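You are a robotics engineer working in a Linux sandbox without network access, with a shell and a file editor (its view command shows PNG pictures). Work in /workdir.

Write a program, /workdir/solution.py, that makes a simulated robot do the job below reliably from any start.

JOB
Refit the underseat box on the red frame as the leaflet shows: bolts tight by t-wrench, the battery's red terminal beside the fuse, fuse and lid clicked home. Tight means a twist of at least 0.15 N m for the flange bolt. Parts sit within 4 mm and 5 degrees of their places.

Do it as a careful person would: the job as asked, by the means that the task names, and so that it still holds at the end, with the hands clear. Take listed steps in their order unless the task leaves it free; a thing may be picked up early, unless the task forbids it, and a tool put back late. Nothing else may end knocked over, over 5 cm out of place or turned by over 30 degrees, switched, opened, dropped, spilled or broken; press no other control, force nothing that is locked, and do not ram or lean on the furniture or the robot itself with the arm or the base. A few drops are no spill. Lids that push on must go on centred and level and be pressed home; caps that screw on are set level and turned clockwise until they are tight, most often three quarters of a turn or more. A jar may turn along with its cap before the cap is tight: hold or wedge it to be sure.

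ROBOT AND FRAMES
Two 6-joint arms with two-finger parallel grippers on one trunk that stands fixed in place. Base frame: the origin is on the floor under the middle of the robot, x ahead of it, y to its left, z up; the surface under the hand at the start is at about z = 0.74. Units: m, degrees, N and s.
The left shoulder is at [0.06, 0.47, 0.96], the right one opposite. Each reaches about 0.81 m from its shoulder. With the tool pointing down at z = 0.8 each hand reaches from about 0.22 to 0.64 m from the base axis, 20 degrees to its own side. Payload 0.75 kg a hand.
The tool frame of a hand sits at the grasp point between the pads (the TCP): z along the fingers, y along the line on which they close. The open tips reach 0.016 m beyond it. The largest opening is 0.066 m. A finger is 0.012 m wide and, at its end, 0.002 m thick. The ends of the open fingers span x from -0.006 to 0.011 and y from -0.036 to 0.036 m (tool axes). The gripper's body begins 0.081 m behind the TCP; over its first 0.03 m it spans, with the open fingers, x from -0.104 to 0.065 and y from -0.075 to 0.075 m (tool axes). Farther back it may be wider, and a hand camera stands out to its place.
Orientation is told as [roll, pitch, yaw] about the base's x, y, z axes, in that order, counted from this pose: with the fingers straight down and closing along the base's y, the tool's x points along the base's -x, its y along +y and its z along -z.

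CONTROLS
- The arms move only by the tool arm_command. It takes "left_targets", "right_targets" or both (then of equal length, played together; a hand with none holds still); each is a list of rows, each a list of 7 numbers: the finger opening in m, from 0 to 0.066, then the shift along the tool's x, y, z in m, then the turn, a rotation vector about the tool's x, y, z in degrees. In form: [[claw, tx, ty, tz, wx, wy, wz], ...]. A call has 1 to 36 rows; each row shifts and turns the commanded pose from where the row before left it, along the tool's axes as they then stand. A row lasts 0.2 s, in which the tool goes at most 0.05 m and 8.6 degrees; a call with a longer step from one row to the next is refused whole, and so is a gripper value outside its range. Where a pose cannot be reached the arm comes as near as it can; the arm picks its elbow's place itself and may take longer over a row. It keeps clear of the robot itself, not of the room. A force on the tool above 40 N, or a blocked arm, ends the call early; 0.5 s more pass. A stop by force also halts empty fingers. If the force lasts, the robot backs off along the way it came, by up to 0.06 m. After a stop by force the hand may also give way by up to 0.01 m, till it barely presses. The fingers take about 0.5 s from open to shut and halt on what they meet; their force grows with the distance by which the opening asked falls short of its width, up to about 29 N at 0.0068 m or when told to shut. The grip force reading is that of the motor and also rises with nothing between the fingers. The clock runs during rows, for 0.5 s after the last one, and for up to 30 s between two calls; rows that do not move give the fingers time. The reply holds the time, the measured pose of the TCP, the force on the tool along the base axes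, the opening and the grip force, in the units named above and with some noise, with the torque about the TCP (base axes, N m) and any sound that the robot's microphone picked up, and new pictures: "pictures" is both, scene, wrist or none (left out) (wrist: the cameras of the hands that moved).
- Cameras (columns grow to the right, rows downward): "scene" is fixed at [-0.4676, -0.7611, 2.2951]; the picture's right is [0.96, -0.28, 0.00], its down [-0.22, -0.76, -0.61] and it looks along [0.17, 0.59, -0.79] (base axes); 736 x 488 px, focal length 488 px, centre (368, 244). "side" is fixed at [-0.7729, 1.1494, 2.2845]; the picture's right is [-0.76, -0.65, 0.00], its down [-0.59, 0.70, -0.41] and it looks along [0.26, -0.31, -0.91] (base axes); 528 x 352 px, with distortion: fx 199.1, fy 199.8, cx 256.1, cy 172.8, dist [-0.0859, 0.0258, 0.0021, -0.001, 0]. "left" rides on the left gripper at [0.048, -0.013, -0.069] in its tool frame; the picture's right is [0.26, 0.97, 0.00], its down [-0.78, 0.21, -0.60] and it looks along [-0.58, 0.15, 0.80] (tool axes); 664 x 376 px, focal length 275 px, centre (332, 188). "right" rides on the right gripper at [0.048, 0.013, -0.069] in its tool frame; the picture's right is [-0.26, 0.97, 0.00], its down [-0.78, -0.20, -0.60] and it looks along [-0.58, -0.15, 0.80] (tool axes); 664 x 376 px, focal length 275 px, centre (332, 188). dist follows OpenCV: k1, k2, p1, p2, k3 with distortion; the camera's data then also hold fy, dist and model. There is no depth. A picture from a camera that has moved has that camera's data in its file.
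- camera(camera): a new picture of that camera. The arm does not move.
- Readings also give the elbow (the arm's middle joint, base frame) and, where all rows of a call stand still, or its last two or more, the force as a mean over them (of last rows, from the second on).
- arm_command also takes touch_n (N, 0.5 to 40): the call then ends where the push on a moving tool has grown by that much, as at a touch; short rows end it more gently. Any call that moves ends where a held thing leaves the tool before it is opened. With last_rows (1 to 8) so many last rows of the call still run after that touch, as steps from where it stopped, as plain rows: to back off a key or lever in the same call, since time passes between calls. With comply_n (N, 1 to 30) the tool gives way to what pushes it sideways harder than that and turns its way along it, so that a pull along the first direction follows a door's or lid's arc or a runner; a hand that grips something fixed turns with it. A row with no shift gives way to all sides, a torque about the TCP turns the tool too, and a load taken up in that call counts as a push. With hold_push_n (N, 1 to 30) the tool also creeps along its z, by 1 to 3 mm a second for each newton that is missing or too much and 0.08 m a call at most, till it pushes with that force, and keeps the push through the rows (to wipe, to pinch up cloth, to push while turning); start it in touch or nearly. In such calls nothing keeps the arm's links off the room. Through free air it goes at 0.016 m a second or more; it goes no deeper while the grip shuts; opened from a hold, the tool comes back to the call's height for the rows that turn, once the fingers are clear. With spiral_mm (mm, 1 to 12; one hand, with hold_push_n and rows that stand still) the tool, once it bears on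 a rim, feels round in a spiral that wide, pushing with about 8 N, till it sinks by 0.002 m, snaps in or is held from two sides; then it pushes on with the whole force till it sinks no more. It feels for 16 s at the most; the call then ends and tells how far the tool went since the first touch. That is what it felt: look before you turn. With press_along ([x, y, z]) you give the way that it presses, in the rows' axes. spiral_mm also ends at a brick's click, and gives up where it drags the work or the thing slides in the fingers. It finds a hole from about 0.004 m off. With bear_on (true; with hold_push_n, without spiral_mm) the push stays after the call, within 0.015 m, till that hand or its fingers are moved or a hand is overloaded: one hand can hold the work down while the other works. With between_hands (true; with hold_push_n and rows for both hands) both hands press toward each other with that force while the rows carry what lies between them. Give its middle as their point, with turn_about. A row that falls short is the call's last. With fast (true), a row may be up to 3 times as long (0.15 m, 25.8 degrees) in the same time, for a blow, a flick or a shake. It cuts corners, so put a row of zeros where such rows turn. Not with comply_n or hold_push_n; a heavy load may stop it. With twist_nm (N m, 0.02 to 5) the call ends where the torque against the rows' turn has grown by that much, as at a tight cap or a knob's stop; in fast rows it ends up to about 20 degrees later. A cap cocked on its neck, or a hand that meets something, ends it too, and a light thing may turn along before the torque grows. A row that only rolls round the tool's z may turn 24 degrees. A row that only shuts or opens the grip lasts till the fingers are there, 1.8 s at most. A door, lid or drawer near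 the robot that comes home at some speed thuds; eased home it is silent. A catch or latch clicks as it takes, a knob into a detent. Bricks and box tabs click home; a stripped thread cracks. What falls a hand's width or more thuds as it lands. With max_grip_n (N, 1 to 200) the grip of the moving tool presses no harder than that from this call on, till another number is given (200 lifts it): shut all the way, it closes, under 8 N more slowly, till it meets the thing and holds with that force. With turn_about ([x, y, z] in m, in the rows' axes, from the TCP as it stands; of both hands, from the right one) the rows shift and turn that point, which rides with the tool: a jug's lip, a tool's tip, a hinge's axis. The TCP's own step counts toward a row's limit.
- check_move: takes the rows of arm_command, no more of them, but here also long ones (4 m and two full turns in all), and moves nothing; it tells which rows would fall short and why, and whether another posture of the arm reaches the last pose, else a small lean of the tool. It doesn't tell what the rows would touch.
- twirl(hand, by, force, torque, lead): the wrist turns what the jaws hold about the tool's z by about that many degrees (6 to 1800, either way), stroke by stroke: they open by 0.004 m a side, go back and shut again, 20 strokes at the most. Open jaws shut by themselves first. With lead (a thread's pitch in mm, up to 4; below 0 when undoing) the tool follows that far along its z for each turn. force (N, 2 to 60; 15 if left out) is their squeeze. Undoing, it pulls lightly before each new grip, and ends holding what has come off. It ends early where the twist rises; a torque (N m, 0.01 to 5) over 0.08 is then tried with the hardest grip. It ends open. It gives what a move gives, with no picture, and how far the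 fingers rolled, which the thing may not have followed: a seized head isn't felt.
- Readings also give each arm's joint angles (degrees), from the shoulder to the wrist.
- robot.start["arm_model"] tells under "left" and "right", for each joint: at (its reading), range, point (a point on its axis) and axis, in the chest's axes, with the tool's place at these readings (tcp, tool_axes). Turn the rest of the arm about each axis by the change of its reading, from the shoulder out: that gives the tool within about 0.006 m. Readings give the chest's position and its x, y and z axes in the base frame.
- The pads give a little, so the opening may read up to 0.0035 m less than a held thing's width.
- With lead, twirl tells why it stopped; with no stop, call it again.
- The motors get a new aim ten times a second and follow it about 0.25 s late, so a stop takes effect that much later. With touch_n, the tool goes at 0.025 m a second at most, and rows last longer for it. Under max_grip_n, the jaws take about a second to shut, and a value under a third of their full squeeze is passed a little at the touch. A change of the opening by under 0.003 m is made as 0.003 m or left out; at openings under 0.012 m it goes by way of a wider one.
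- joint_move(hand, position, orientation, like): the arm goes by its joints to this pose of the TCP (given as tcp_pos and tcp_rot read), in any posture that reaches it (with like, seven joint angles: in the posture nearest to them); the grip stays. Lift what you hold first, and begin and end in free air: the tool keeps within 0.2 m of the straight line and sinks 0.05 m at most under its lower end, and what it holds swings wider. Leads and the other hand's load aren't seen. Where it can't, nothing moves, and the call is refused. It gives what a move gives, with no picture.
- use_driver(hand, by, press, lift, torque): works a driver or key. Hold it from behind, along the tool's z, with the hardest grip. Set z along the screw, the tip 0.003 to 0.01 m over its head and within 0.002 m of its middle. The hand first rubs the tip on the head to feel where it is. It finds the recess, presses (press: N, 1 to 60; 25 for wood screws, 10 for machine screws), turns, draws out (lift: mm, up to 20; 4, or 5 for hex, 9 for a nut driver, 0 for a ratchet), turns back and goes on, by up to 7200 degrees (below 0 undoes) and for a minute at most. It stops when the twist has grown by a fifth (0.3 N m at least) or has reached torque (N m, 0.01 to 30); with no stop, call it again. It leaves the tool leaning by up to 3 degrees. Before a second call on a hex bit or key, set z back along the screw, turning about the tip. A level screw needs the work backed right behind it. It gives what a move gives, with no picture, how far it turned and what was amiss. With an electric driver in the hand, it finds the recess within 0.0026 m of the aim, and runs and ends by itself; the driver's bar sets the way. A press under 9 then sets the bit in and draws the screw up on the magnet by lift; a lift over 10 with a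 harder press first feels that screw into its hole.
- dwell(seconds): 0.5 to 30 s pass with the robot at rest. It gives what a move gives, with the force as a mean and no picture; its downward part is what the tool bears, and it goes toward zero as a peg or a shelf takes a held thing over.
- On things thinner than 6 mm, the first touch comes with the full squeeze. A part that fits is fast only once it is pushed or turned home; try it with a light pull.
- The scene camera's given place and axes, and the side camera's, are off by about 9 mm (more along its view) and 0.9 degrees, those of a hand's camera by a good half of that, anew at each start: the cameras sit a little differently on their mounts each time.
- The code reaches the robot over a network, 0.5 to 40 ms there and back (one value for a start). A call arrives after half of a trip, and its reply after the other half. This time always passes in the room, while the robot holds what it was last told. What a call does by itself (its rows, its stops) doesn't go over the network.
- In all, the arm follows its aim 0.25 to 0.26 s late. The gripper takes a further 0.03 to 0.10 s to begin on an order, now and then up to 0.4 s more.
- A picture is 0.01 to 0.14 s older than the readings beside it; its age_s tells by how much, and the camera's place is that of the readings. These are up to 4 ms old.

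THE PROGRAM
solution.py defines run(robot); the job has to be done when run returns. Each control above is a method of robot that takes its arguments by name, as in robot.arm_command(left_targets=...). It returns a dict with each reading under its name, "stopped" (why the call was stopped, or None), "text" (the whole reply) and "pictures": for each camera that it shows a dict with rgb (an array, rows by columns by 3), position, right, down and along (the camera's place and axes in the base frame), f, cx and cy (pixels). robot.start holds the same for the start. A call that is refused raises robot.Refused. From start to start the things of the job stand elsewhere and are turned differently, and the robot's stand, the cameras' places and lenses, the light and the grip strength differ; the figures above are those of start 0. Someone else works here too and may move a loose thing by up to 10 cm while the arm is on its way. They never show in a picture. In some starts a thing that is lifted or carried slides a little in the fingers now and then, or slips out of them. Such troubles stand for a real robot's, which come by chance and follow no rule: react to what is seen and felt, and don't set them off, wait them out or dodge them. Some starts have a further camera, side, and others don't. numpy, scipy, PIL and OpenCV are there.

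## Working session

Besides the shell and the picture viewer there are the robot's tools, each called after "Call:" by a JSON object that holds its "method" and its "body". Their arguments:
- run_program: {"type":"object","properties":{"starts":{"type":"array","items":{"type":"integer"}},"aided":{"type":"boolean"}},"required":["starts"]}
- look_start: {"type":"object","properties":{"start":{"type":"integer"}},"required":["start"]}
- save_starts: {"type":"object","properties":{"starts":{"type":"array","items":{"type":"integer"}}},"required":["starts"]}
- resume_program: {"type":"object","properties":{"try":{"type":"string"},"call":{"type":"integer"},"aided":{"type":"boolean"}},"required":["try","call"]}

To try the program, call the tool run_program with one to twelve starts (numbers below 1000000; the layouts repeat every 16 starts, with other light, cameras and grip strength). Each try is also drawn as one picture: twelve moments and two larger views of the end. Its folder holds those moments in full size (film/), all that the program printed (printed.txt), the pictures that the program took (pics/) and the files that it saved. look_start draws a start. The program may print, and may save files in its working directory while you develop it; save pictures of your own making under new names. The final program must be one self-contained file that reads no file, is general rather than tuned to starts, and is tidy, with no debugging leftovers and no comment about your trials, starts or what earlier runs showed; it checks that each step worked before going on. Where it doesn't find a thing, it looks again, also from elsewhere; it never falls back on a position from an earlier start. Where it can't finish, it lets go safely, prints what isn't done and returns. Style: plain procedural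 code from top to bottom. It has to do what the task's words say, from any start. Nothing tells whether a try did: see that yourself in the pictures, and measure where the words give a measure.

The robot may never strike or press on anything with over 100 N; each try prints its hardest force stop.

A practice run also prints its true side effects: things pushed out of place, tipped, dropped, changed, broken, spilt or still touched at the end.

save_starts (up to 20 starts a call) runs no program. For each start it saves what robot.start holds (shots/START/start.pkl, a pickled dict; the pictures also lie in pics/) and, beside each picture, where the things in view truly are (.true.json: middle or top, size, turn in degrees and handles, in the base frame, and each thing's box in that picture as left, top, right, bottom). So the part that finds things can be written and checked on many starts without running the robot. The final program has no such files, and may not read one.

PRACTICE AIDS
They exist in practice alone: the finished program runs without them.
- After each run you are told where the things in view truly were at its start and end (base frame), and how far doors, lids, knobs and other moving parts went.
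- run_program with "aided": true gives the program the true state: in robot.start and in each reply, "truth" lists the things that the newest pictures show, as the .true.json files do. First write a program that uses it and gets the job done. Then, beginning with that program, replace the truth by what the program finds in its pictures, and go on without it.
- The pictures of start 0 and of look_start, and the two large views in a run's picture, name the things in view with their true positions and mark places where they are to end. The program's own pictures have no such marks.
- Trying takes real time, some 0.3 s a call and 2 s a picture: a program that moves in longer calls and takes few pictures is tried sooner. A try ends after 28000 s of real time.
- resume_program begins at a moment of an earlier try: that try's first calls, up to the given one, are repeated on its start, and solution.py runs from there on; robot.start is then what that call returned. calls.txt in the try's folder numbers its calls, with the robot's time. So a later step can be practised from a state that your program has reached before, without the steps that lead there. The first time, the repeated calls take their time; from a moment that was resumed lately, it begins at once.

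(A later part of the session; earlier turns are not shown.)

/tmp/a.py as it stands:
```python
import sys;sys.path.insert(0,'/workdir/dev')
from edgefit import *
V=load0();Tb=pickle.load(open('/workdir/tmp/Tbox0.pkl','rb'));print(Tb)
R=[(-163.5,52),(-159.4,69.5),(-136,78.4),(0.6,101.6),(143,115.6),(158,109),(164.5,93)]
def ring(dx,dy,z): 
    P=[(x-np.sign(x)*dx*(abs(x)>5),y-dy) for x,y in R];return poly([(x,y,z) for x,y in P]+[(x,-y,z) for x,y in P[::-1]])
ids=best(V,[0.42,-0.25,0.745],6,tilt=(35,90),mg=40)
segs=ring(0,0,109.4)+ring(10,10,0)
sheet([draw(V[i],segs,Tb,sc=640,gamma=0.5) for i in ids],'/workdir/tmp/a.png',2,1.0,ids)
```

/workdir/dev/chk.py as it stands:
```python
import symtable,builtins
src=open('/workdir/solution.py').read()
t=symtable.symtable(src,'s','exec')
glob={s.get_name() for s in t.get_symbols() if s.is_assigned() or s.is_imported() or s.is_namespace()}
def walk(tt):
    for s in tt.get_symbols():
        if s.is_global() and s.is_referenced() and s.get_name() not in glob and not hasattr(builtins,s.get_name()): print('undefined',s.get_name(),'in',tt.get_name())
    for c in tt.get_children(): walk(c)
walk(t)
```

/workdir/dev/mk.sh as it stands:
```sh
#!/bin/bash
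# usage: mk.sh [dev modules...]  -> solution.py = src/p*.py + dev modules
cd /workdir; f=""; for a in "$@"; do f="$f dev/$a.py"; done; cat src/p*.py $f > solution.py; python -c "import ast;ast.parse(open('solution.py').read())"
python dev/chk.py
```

Call:
{"method": "resume_program", "body": {"try": "062_start0", "call": 505, "aided": true}}

```text
start 0: the program crashed; ended at 1044 s after 0 calls; force stops 0; side effects: none; picture: runs/064_start0/film.png
truly, at the start (base frame, m): underseat box middle [0.55, -0.319, 0.795], turned -29.0 degrees; slim battery middle [0.544, 0.352, 0.787], turned -114.0 degrees; flange bolt middle [0.442, 0.474, 0.747], turned -140.0 degrees; flange bolt middle [0.388, 0.484, 0.755], turned -108.0 degrees; flange bolt middle [0.429, 0.415, 0.747], turned 37.0 degrees; fuse block middle [0.307, 0.223, 0.748], turned -166.0 degrees; battery lid middle [0.597, 0.506, 0.749], turned 169.0 degrees; short t-wrench middle [0.395, 0.54, 0.83], turned 0.0 degrees; leaflet middle [0.794, 0.387, 0.873], turned -88.0 degrees
truly, at the end (base frame, m): underseat box middle [0.495, 0.051, 0.809], turned -90.0 degrees; slim battery middle [0.544, 0.352, 0.787], turned -114.0 degrees; flange bolt middle [0.445, 0.232, 0.869], turned 154.0 degrees; flange bolt middle [0.545, 0.232, 0.869], turned 57.0 degrees; flange bolt middle [0.58, -0.132, 0.869], turned -148.0 degrees; fuse block middle [0.307, 0.223, 0.748], turned -166.0 degrees; battery lid middle [0.597, 0.506, 0.749], turned 169.0 degrees; short t-wrench middle [0.313, 0.513, 0.75], turned 134.0 degrees
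Traceback (most recent call last):
  File "solution.py", line 2537, in run
    left=STEPS[resume(robot):]
               ~~~~~~^^^^^^^
  File "solution.py", line 2533, in resume
    raise RuntimeError('no checkpoint at %s'%robot.start['t'])
RuntimeError: no checkpoint at 1044.4

During handling of the above exception, another exception occurred:

Traceback (most recent call last):
  File "solution.py", line 2543, in run
    print('RESULT t',NOW['read']['t'],'cpu %.0f'%time.process_time(),'calls',len(LOG),'pics',len(PICS),'troubles',TROUBLES);dump()
                     ~~~^^^^^^^^
KeyError: 'read'
```

Call:
{"method": "resume_program", "body": {"try": "062_start0", "call": 506, "aided": true}}

```text
start 0: the program ran to its end; ended at 1618 s after 276 calls; force stops 0; side effects: tub wrench is still touched; picture: runs/065_start0/film.png
truly, at the start (base frame, m): underseat box middle [0.55, -0.319, 0.795], turned -29.0 degrees; slim battery middle [0.544, 0.352, 0.787], turned -114.0 degrees; flange bolt middle [0.442, 0.474, 0.747], turned -140.0 degrees; flange bolt middle [0.388, 0.484, 0.755], turned -108.0 degrees; flange bolt middle [0.429, 0.415, 0.747], turned 37.0 degrees; fuse block middle [0.307, 0.223, 0.748], turned -166.0 degrees; battery lid middle [0.597, 0.506, 0.749], turned 169.0 degrees; short t-wrench middle [0.395, 0.54, 0.83], turned 0.0 degrees; leaflet middle [0.794, 0.387, 0.873], turned -88.0 degrees
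truly, at the end (base frame, m): underseat box middle [0.495, 0.051, 0.809], turned -90.0 degrees; slim battery middle [0.544, 0.352, 0.787], turned -114.0 degrees; flange bolt middle [0.41, -0.132, 0.869], turned -76.0 degrees; fuse block middle [0.307, 0.223, 0.748], turned -166.0 degrees; battery lid middle [0.597, 0.506, 0.749], turned 169.0 degrees; short t-wrench middle [0.445, 0.232, 1.022], turned -2.0 degrees; lid middle [0.243, -0.661, 1.121], turned 177.0 degrees; spray can middle [0.243, -0.661, 1.037], turned 177.0 degrees; coolant bottle middle [0.382, -0.657, 1.059], turned 176.0 degrees; motor oil bottle middle [0.094, -0.655, 1.059], turned -180.0 degrees; motor oil bottle middle [-0.044, -0.655, 1.059], turned 177.0 degrees; leaflet middle [0.794, 0.387, 0.873], turned -88.0 degrees
Not done: tightening bolt 2
RESULT t 1617.9 cpu 32 calls 276 pics 70 troubles []
```

```bash
cd /workdir; grep -v settle runs/065*/debug.txt | cut -c1-200 | head -70
```

```text
resumed /workdir/runs/062_start0/ck_07.pkl
== step 7 tightening bolt 1 call 507 t 1046.6 cpu 1 pics 0 12:59:18
   wrench [396.9 539.7 762.1] tilt 0.5 az 8.8 yaw -90.4 0.12 | none
   wrench [395.3 540.6 762. ] tilt 1.6 az 44.2 yaw 89.5 0.13 | none
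   wrench [395.6 539.6 761.2] tilt 0.7 az -25.0 yaw 79.6 0.08 | none
   wrench [394.9 541.3 744.8] tilt 2.9 az -38.0 yaw -91.1 0.11 | none
   found wrench [374.4 570.  756.9] tilt 94.6 az -135.6 yaw -45.6 0.41
   see wrench [373.8 571.3 756.7] tilt 94.7 az -134.9 yaw -44.9 0.42 | TRUE off [3.  0.4 0. ] yaw 134 tilt 94
   pre wrench left [290.4 487.6 759.4] tilt 169.7 az -135.5 yaw 45.1 [ 0.1 -0.8  0. ] 0.44 | TRUE off [ 3.3 -0.6  0.1] yaw 134 tilt 94
   wrench [357.6  -0.7 934. ] tilt 0.8 az 157.0 yaw 25.9 0.38 | TRUE off [ 0.5  0.7 -1. ] yaw -155 tilt 1
   wrench [359.4  -1.  934.4] tilt 1.4 az 166.4 yaw 25.9 0.42 | TRUE off [ 0.5  0.5 -0.6] yaw -155 tilt 1
   wrench [360.2  -0.9 936.5] tilt 1.1 az 141.6 yaw 27.4 0.42 | TRUE off [ 1.   0.  -0.5] yaw -153 tilt 1
   wrench [359.6  -0.9 940.6] tilt 1.0 az -55.5 yaw 27.4 0.42 | TRUE off [ 2.5 -2.1  3.6] yaw -153 tilt 1
   sweep -103.67773513249739 40.32226486750261
   wrench [446.2 232.8 941.2] tilt 2.1 az 144.2 yaw 60.6 0.4 | TRUE off [ 0.8  0.6 -0.8] yaw -120 tilt 2
   watch [ 0.  -0.4 -0.6] 0.17 [np.float64(0.199)]
   wrench [446.1 232.5 902.8] tilt 0.7 az -118.0 yaw 34.3 0.45 | TRUE off [0.6 0.6 0.8] yaw -146 tilt 1
   enter 0 0 0 [ 0.5 -0.6  1.1] tilt 0.3 az 66.1 yaw 0.1 | TRUE off [1.4 0.1 0.5] yaw -146 tilt 0
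   wrench [445.7 232.4 874.4] tilt 1.9 az -41.3 yaw 35.5 0.54 | TRUE off [ 1.7 -1.4  3.3] yaw -146 tilt 0
   wrench [445.6 231.8 870.3] tilt 0.6 az 51.7 yaw 96.0 0.48 | TRUE off [ 1.2  0.5 -0.7] yaw 96 tilt 0
   stroke 0 119 114 0.0088
   wrench [445.5 231.7 871.8] tilt 0.9 az -21.8 yaw 168.2 0.49 | TRUE off [ 1.6 -0.7  1.8] yaw -13 tilt 0
   stroke 1 108 114 0.0088
   wrench [445.4 232.3 869.8] tilt 0.8 az 52.7 yaw -122.7 0.51 | TRUE off [ 1.1  1.2 -0.2] yaw -123 tilt 0
   stroke 2 111 114 0.008
   wrench [445.5 232.1 869.3] tilt 0.5 az 47.4 yaw -58.4 0.43 | TRUE off [ 1.   0.5 -0.7] yaw 122 tilt 0
   stroke 3 116 114 0.0088
   wrench [445.3 230.9 873.2] tilt 1.1 az -30.8 yaw 8.6 0.52 | TRUE off [ 1.7 -2.   4.2] yaw 8 tilt 0
   stroke 4 113 114 0.0063
   wrench [445.6 231.9 871.2] tilt 0.7 az -27.8 yaw 83.9 0.48 | TRUE off [ 1.5 -0.5  2.2] yaw -95 tilt 0
   stroke 5 105 114 0.0066
   wrench [444.5 232.1 870.6] tilt 1.4 az -27.1 yaw -17.2 0.46 | TRUE off [ 1.3 -0.9  1.6] yaw 161 tilt 0
   stroke 6 101 114 0.0066
   wrench [445.3 232.  872.3] tilt 0.9 az -26.2 yaw 58.6 0.48 | TRUE off [ 1.4 -0.6  4.3] yaw 59 tilt 0
   stroke 7 104 114 0.0066
   wrench [445.8 232.  869.9] tilt 0.6 az -24.4 yaw 136.3 0.43 | TRUE off [ 1.5 -0.3  1.8] yaw -43 tilt 0
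   stroke 8 102 114 0.0066
   wrench [445.  231.8 869.8] tilt 1.0 az 1.8 yaw -146.7 0.49 | TRUE off [ 1.4 -0.2  1.8] yaw -147 tilt 0
   stroke 9 103 114 0.0066
   wrench [445.5 232.  870.3] tilt 0.5 az -10.7 yaw -69.2 0.46 | TRUE off [ 1.1 -0.1  2.3] yaw 111 tilt 0
   stroke 10 102 114 0.0063
   wrench [445.3 231.8 867.3] tilt 0.6 az 10.6 yaw 8.1 0.51 | TRUE off [ 1.1 -0.   0.3] yaw 7 tilt 0
   stroke 11 103 114 0.0066
   wrench [445.9 232.4 873.8] tilt 2.5 az -70.8 yaw 81.9 0.48 | TRUE off [ 2.1 -2.9  6.8] yaw -97 tilt 0
   stroke 12 106 114 0.0066
   wrench [445.3 231.9 868.9] tilt 0.8 az -26.3 yaw 153.2 0.46 | TRUE off [ 1.3 -0.6  1.9] yaw 153 tilt 0
   stroke 13 109 114 0.0063
   wrench [445.6 231.1 873.9] tilt 2.3 az -64.1 yaw -134.5 0.49 | TRUE off [ 2.  -3.8  7.8] yaw 46 tilt 0
   stroke 14 108 114 0.0066
   wrench [445.9 231.4 870.1] tilt 0.9 az -54.7 yaw -65.2 0.42 | TRUE off [ 1.6 -1.6  4.1] yaw -65 tilt 0
   stroke 15 111 114 0.0063
   wrench [446.  232.6 873.6] tilt 2.9 az -69.6 yaw -140.5 0.49 | TRUE off [ 2.4 -3.2  7.5] yaw -140 tilt 0
   wrench [446.  232.6 873.6] tilt 2.9 az -69.6 yaw -140.5 0.49 | TRUE off [ 2.4 -3.2  7.5] yaw -140 tilt 0
   stroke 16 75 114 0.0056
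   wrench [445.4 232.2 867.7] tilt 0.7 az -11.7 yaw -139.8 0.53 | TRUE off [ 1.4 -0.   1.7] yaw -140 tilt 0
   pulled True 55 55 0.0088 [-0.11, -0.17, 0.22]
   wrench [446.2 232.4 865. ] tilt 0.2 az -71.9 yaw 165.3 0.53 | TRUE off [ 1.3  0.1 -1. ] yaw 166 tilt 0
   tight? 0 55
   pulled True 55 55 0.0088 [0.04, -0.03, 0.21]
   wrench [445.8 232.3 866.6] tilt 0.2 az -28.6 yaw 111.2 0.53 | TRUE off [1.1 0.1 0.6] yaw 111 tilt 0
   tight? 0 109
   wrench [445.7 232.3 866.8] tilt 0.5 az 38.4 yaw 74.0 0.47 | TRUE off [1.3 0.7 0.8] yaw 74 tilt 0
   stroke 0 37 114 0.0056
   wrench [445.4 232.2 867.5] tilt 0.7 az -11.7 yaw 73.3 0.51 | TRUE off [1.4 0.  1.5] yaw 74 tilt 0
   wrench [448.  230.4 942.1] tilt 1.3 az 132.5 yaw 14.2 0.38 | TRUE off [ 1.8 -0.2 -1. ] yaw 14 tilt 1
   watch [ 0.8  0.1 -0.8] 0.15 [np.float64(0.186)]
   wrench [447.5 231.7 899.5] tilt 0.8 az -169.6 yaw 18.2 0.43 | TRUE off [0.4 0.5 0.5] yaw 18 tilt 1
   enter 0 0 0 [ 0.8 -4.2  7.6] tilt 1.4 az 97.4 yaw -0.0 | TRUE off [ 0.9  0.1 -0.1] yaw 18 tilt 0
   wrench [444.9 234.7 881.4] tilt 1.5 az -62.4 yaw 18.5 0.43 | TRUE off [0.9 0.8 0.4] yaw 18 tilt 1
   enter -0.6 0 0 [-0.2  0.   0.7] tilt 0.3 az 81.6 yaw -0.1 | TRUE off [0.5 0.3 0. ] yaw 18 tilt 0
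```

```bash
cd /workdir; dev/mk.sh dbg stop
```

```text
(no output)
```

Call:
{"method": "run_program", "body": {"starts": [25,26,27,28,29,31,32,37], "aided": true}}

```text
start 25: the program ran to its end; ended at 3255 s after 1589 calls; force stops 0; side effects: none; picture: runs/066_start25/film.png
truly, at the start (base frame, m): underseat box middle [0.58, -0.433, 0.795], turned -178.0 degrees; slim battery middle [0.536, 0.149, 0.787], turned -97.0 degrees; flange bolt middle [0.321, 0.326, 0.75], turned 29.0 degrees; flange bolt middle [0.331, 0.22, 0.746], turned -38.0 degrees; flange bolt middle [0.418, 0.212, 0.747], turned 86.0 degrees; flange bolt middle [0.309, 0.125, 0.747], turned -130.0 degrees; fuse block middle [0.465, 0.395, 0.748], turned 80.0 degrees; battery lid middle [0.445, 0.286, 0.749], turned -90.0 degrees; short t-wrench middle [0.295, 0.39, 0.83], turned 0.0 degrees
truly, at the end (base frame, m): underseat box middle [0.395, -0.101, 0.809], turned -90.0 degrees; slim battery middle [0.395, 0.012, 0.805], turned -90.0 degrees; flange bolt middle [0.345, 0.082, 0.863], turned 107.0 degrees; flange bolt middle [0.31, -0.282, 0.863], turned 35.0 degrees; fuse block middle [0.343, -0.03, 0.833], turned -89.0 degrees; battery lid middle [0.395, 0.007, 0.864], turned -90.0 degrees; short t-wrench middle [0.294, 0.39, 0.83], turned -153.0 degrees; coolant bottle middle [0.283, -0.807, 1.059], turned 176.0 degrees; lid middle [0.283, -0.807, 1.163], turned 176.0 degrees; lid middle [0.143, -0.811, 1.121], turned 177.0 degrees; spray can middle [0.143, -0.811, 1.037], turned 177.0 degrees
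Done.
RESULT t 3255.2 cpu 327 calls 1589 pics 414 troubles []

start 26: the program ran to its end; ended at 2759 s after 1294 calls; force stops 0; side effects: none; picture: runs/066_start26/film.png
truly, at the start (base frame, m): underseat box middle [0.521, -0.479, 0.795], turned -136.0 degrees; slim battery middle [0.514, 0.165, 0.787], turned -18.0 degrees; flange bolt middle [0.399, 0.213, 0.747], turned 168.0 degrees; flange bolt middle [0.363, 0.265, 0.755], turned -104.0 degrees; flange bolt middle [0.412, 0.188, 0.747], turned 164.0 degrees; flange bolt middle [0.298, 0.242, 0.749], turned 158.0 degrees; fuse block middle [0.405, 0.282, 0.748], turned -127.0 degrees; battery lid middle [0.56, 0.34, 0.749], turned 72.0 degrees; short t-wrench middle [0.345, 0.39, 0.83], turned 0.0 degrees
truly, at the end (base frame, m): underseat box middle [0.445, -0.1, 0.809], turned -90.0 degrees; slim battery middle [0.514, 0.165, 0.787], turned -18.0 degrees; flange bolt middle [0.36, -0.282, 0.863], turned 39.0 degrees; fuse block middle [0.405, 0.282, 0.748], turned -127.0 degrees; battery lid middle [0.56, 0.34, 0.749], turned 72.0 degrees; coolant bottle middle [0.332, -0.807, 1.059], turned 176.0 degrees; lid middle [0.332, -0.807, 1.163], turned 176.0 degrees; lid middle [0.193, -0.811, 1.121], turned 177.0 degrees; spray can middle [0.193, -0.811, 1.037], turned 177.0 degrees; motor oil bottle middle [0.044, -0.805, 1.059], turned -180.0 degrees
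Not done: tightening bolt 4, the wrench back in its stand, the battery, the fuse, the lid
RESULT t 2758.9 cpu 296 calls 1294 pics 360 troubles ['the cameras do not agree on the height of the wrench', 'the cameras do not agree on the height of the wrench', 'the wrench is not seen', 'the wrench is not seen', 'the wrench is not seen', 'the wrench is not seen', 'the wrench is not seen', 'the wrench is not seen', 'the wrench is not seen', 'the wrench is not seen', 'the wrench is not seen']

start 27: the program ran to its end; ended at 3029 s after 1439 calls; force stops 0; side effects: none; picture: runs/066_start27/film.png
truly, at the start (base frame, m): underseat box middle [0.427, -0.434, 0.795], turned 88.0 degrees; slim battery middle [0.636, 0.206, 0.787], turned 61.0 degrees; flange bolt middle [0.428, 0.347, 0.746], turned -48.0 degrees; flange bolt middle [0.361, 0.284, 0.755], turned -17.0 degrees; flange bolt middle [0.461, 0.221, 0.747], turned -127.0 degrees; flange bolt middle [0.46, 0.188, 0.747], turned 104.0 degrees; fuse block middle [0.307, 0.359, 0.748], turned -142.0 degrees; battery lid middle [0.583, 0.336, 0.749], turned -90.0 degrees; short t-wrench middle [0.395, 0.44, 0.83], turned 0.0 degrees
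truly, at the end (base frame, m): underseat box middle [0.495, -0.05, 0.809], turned -90.0 degrees; slim battery middle [0.495, 0.062, 0.805], turned -90.0 degrees; flange bolt middle [0.41, -0.232, 0.863], turned 68.0 degrees; fuse block middle [0.443, 0.021, 0.833], turned 91.0 degrees; battery lid middle [0.495, 0.057, 0.864], turned -89.0 degrees; short t-wrench middle [0.395, 0.439, 0.83], turned 96.0 degrees; lid middle [0.243, -0.761, 1.121], turned 177.0 degrees; spray can middle [0.243, -0.761, 1.037], turned 177.0 degrees; coolant bottle middle [0.382, -0.757, 1.059], turned 176.0 degrees; lid middle [0.382, -0.757, 1.163], turned 176.0 degrees; motor oil bottle middle [0.094, -0.755, 1.059], turned -180.0 degrees; motor oil bottle middle [-0.044, -0.755, 1.059], turned 177.0 degrees
Done.
RESULT t 3029.4 cpu 267 calls 1439 pics 374 troubles []

start 28: the program ran to its end; ended at 2850 s after 1365 calls; force stops 0; side effects: none; picture: runs/066_start28/film.png
truly, at the start (base frame, m): underseat box middle [0.598, -0.35, 0.795], turned 161.0 degrees; slim battery middle [0.55, 0.326, 0.787], turned -111.0 degrees; flange bolt middle [0.457, 0.403, 0.755], turned 93.0 degrees; flange bolt middle [0.394, 0.39, 0.747], turned -129.0 degrees; flange bolt middle [0.356, 0.311, 0.747], turned -118.0 degrees; fuse block middle [0.693, 0.316, 0.748], turned -48.0 degrees; battery lid middle [0.586, 0.446, 0.749], turned -92.0 degrees; short t-wrench middle [0.445, 0.54, 0.83], turned 0.0 degrees
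truly, at the end (base frame, m): underseat box middle [0.545, 0.05, 0.809], turned -90.0 degrees; slim battery middle [0.544, 0.163, 0.805], turned -90.0 degrees; flange bolt middle [0.46, -0.132, 0.863], turned -53.0 degrees; battery lid middle [0.545, 0.157, 0.864], turned -90.0 degrees; lid middle [0.293, -0.661, 1.121], turned 177.0 degrees; spray can middle [0.293, -0.661, 1.037], turned 177.0 degrees; motor oil bottle middle [0.144, -0.655, 1.059], turned -180.0 degrees; lid middle [0.144, -0.655, 1.163], turned -180.0 degrees; coolant bottle middle [0.432, -0.657, 1.059], turned 176.0 degrees; lid middle [0.432, -0.657, 1.163], turned 176.0 degrees; short t-wrench middle [0.444, 0.539, 0.83], turned 59.0 degrees; motor oil bottle middle [0.006, -0.655, 1.059], turned 177.0 degrees
Done.
RESULT t 2849.6 cpu 245 calls 1365 pics 363 troubles []

start 29: the program ran to its end; ended at 1290 s after 501 calls; force stops 0; side effects: none; picture: runs/066_start29/film.png
truly, at the start (base frame, m): underseat box middle [0.468, -0.344, 0.795], turned -19.0 degrees; slim battery middle [0.606, 0.33, 0.787], turned -71.0 degrees; flange bolt middle [0.403, 0.462, 0.755], turned 101.0 degrees; flange bolt middle [0.423, 0.368, 0.749], turned -1.0 degrees; flange bolt middle [0.493, 0.35, 0.747], turned -136.0 degrees; flange bolt middle [0.397, 0.283, 0.747], turned -118.0 degrees; fuse block middle [0.518, 0.189, 0.758], turned 119.0 degrees; battery lid middle [0.597, 0.517, 0.749], turned 160.0 degrees; short t-wrench middle [0.395, 0.54, 0.83], turned 0.0 degrees
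truly, at the end (base frame, m): underseat box middle [0.496, 0.052, 0.816], turned -90.0 degrees; slim battery middle [0.606, 0.33, 0.787], turned -71.0 degrees; battery lid middle [0.597, 0.517, 0.749], turned 160.0 degrees; lid middle [0.243, -0.661, 1.121], turned 177.0 degrees; spray can middle [0.243, -0.661, 1.037], turned 177.0 degrees; coolant bottle middle [0.383, -0.656, 1.059], turned 176.0 degrees; lid middle [0.383, -0.656, 1.163], turned 176.0 degrees; short t-wrench middle [0.395, 0.54, 0.83], turned 0.0 degrees; motor oil bottle middle [0.094, -0.655, 1.059], turned -180.0 degrees; lid middle [0.094, -0.655, 1.163], turned -180.0 degrees; motor oil bottle middle [-0.044, -0.655, 1.059], turned 177.0 degrees; lid middle [-0.044, -0.655, 1.163], turned 177.0 degrees
Not done: the box on the frame, lining up the box, starting bolt 1, starting bolt 2, starting bolt 3, starting bolt 4, tightening bolt 1, tightening bolt 2, tightening bolt 3, tightening bolt 4, the wrench back in its stand, the battery, the fuse, the lid
RESULT t 1289.6 cpu 371 calls 501 pics 215 troubles ['the fuse or a bolt was not found', 'the fuse or a bolt was not found', 'the box does not sit on the frame', 'no hand can bring the box to its place', 'no hand can bring the box to its place', 'no hand can bring the box to its place', 'no hand can bring the box to its place']

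start 31: the program ran to its end; ended at 2967 s after 1427 calls; force stops 0; side effects: none; picture: runs/066_start31/film.png
truly, at the start (base frame, m): underseat box middle [0.527, -0.423, 0.795], turned 178.0 degrees; slim battery middle [0.595, 0.213, 0.787], turned 94.0 degrees; flange bolt middle [0.327, 0.301, 0.747], turned 118.0 degrees; flange bolt middle [0.456, 0.285, 0.746], turned -167.0 degrees; flange bolt middle [0.442, 0.234, 0.747], turned 55.0 degrees; flange bolt middle [0.489, 0.187, 0.747], turned 36.0 degrees; fuse block middle [0.285, 0.104, 0.748], turned 148.0 degrees; battery lid middle [0.605, 0.358, 0.749], turned -81.0 degrees; short t-wrench middle [0.395, 0.44, 0.83], turned 0.0 degrees
truly, at the end (base frame, m): underseat box middle [0.495, -0.05, 0.809], turned -90.0 degrees; slim battery middle [0.496, 0.061, 0.805], turned -90.0 degrees; flange bolt middle [0.41, -0.232, 0.863], turned 70.0 degrees; battery lid middle [0.495, 0.057, 0.864], turned -90.0 degrees; short t-wrench middle [0.394, 0.439, 0.83], turned 34.0 degrees; lid middle [0.243, -0.761, 1.121], turned 177.0 degrees; spray can middle [0.243, -0.761, 1.037], turned 177.0 degrees; coolant bottle middle [0.382, -0.757, 1.059], turned 176.0 degrees; motor oil bottle middle [0.094, -0.755, 1.059], turned -180.0 degrees; lid middle [0.094, -0.755, 1.163], turned -180.0 degrees
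Done.
RESULT t 2966.6 cpu 267 calls 1427 pics 381 troubles []

start 32: the program ran to its end; ended at 3081 s after 1558 calls; force stops 0; side effects: none; picture: runs/066_start32/film.png
truly, at the start (base frame, m): underseat box middle [0.55, -0.319, 0.795], turned -29.0 degrees; slim battery middle [0.544, 0.352, 0.787], turned -114.0 degrees; flange bolt middle [0.442, 0.474, 0.747], turned -140.0 degrees; flange bolt middle [0.388, 0.484, 0.755], turned -108.0 degrees; flange bolt middle [0.429, 0.415, 0.747], turned 37.0 degrees; flange bolt middle [0.363, 0.324, 0.755], turned 79.0 degrees; fuse block middle [0.307, 0.223, 0.748], turned -166.0 degrees; battery lid middle [0.597, 0.506, 0.749], turned 169.0 degrees; short t-wrench middle [0.395, 0.54, 0.83], turned 0.0 degrees
truly, at the end (base frame, m): underseat box middle [0.495, 0.05, 0.809], turned -90.0 degrees; slim battery middle [0.495, 0.162, 0.805], turned -89.0 degrees; flange bolt middle [0.445, 0.232, 0.863], turned -33.0 degrees; flange bolt middle [0.41, -0.132, 0.863], turned -45.0 degrees; fuse block middle [0.443, 0.121, 0.833], turned 90.0 degrees; battery lid middle [0.495, 0.157, 0.864], turned -90.0 degrees; lid middle [0.243, -0.661, 1.121], turned 177.0 degrees; spray can middle [0.243, -0.661, 1.037], turned 177.0 degrees; coolant bottle middle [0.382, -0.657, 1.059], turned 176.0 degrees; lid middle [0.382, -0.657, 1.163], turned 176.0 degrees; short t-wrench middle [0.394, 0.54, 0.83], turned 62.0 degrees; motor oil bottle middle [0.094, -0.655, 1.059], turned -180.0 degrees; lid middle [0.094, -0.655, 1.163], turned -180.0 degrees; motor oil bottle middle [-0.044, -0.655, 1.059], turned 177.0 degrees
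Done.
RESULT t 3080.8 cpu 254 calls 1558 pics 405 troubles []

start 37: the program ran to its end; ended at 1700 s after 812 calls; force stops 0; side effects: none; picture: runs/066_start37/film.png
truly, at the start (base frame, m): underseat box middle [0.513, -0.381, 0.795], turned -94.0 degrees; slim battery middle [0.719, 0.258, 0.787], turned -123.0 degrees; flange bolt middle [0.482, 0.405, 0.755], turned 114.0 degrees; flange bolt middle [0.531, 0.333, 0.747], turned -146.0 degrees; flange bolt middle [0.401, 0.306, 0.747], turned 124.0 degrees; flange bolt middle [0.452, 0.215, 0.747], turned -144.0 degrees; fuse block middle [0.381, 0.125, 0.748], turned 139.0 degrees; battery lid middle [0.651, 0.385, 0.749], turned -93.0 degrees; short t-wrench middle [0.495, 0.49, 0.83], turned 0.0 degrees
truly, at the end (base frame, m): underseat box middle [0.595, 0.0, 0.809], turned -90.0 degrees; slim battery middle [0.719, 0.258, 0.787], turned -123.0 degrees; flange bolt middle [0.51, -0.182, 0.869], turned 86.0 degrees; flange bolt middle [0.545, 0.182, 0.863], turned -124.0 degrees; fuse block middle [0.381, 0.125, 0.748], turned 139.0 degrees; battery lid middle [0.651, 0.385, 0.749], turned -93.0 degrees; lid middle [0.343, -0.711, 1.121], turned 177.0 degrees; motor oil bottle middle [0.194, -0.705, 1.059], turned -180.0 degrees; spray can middle [0.343, -0.711, 1.037], turned 177.0 degrees; lid middle [0.194, -0.705, 1.163], turned -180.0 degrees; coolant bottle middle [0.482, -0.707, 1.059], turned 176.0 degrees; lid middle [0.482, -0.707, 1.163], turned 176.0 degrees; motor oil bottle middle [0.056, -0.705, 1.059], turned 177.0 degrees; lid middle [0.056, -0.705, 1.163], turned 177.0 degrees
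Not done: tightening bolt 2, tightening bolt 3, tightening bolt 4, the wrench back in its stand, the battery, the fuse, the lid
RESULT t 1699.6 cpu 225 calls 812 pics 257 troubles ['the wrench is not seen', 'the fingers missed the wrench', 'the fingers missed the wrench', 'the fingers missed the wrench', 'the fingers missed the wrench']
```

```bash
cd /workdir; ls runs | tail -12; wc -l src/*.py
```

```text
063_start5
063_start9
064_start0
065_start0
066_start25
066_start26
066_start27
066_start28
066_start29
066_start31
066_start32
066_start37
   238 src/p1.py
   173 src/p2.py
   185 src/p3.py
   252 src/p4.py
   109 src/p5.py
   206 src/p6.py
    29 src/p7.py
    91 src/p7a.py
    78 src/p7b.py
   239 src/p7c.py
   200 src/p8.py
   221 src/p9.py
   371 src/p9a.py
    66 src/p9b.py
  2458 total
```

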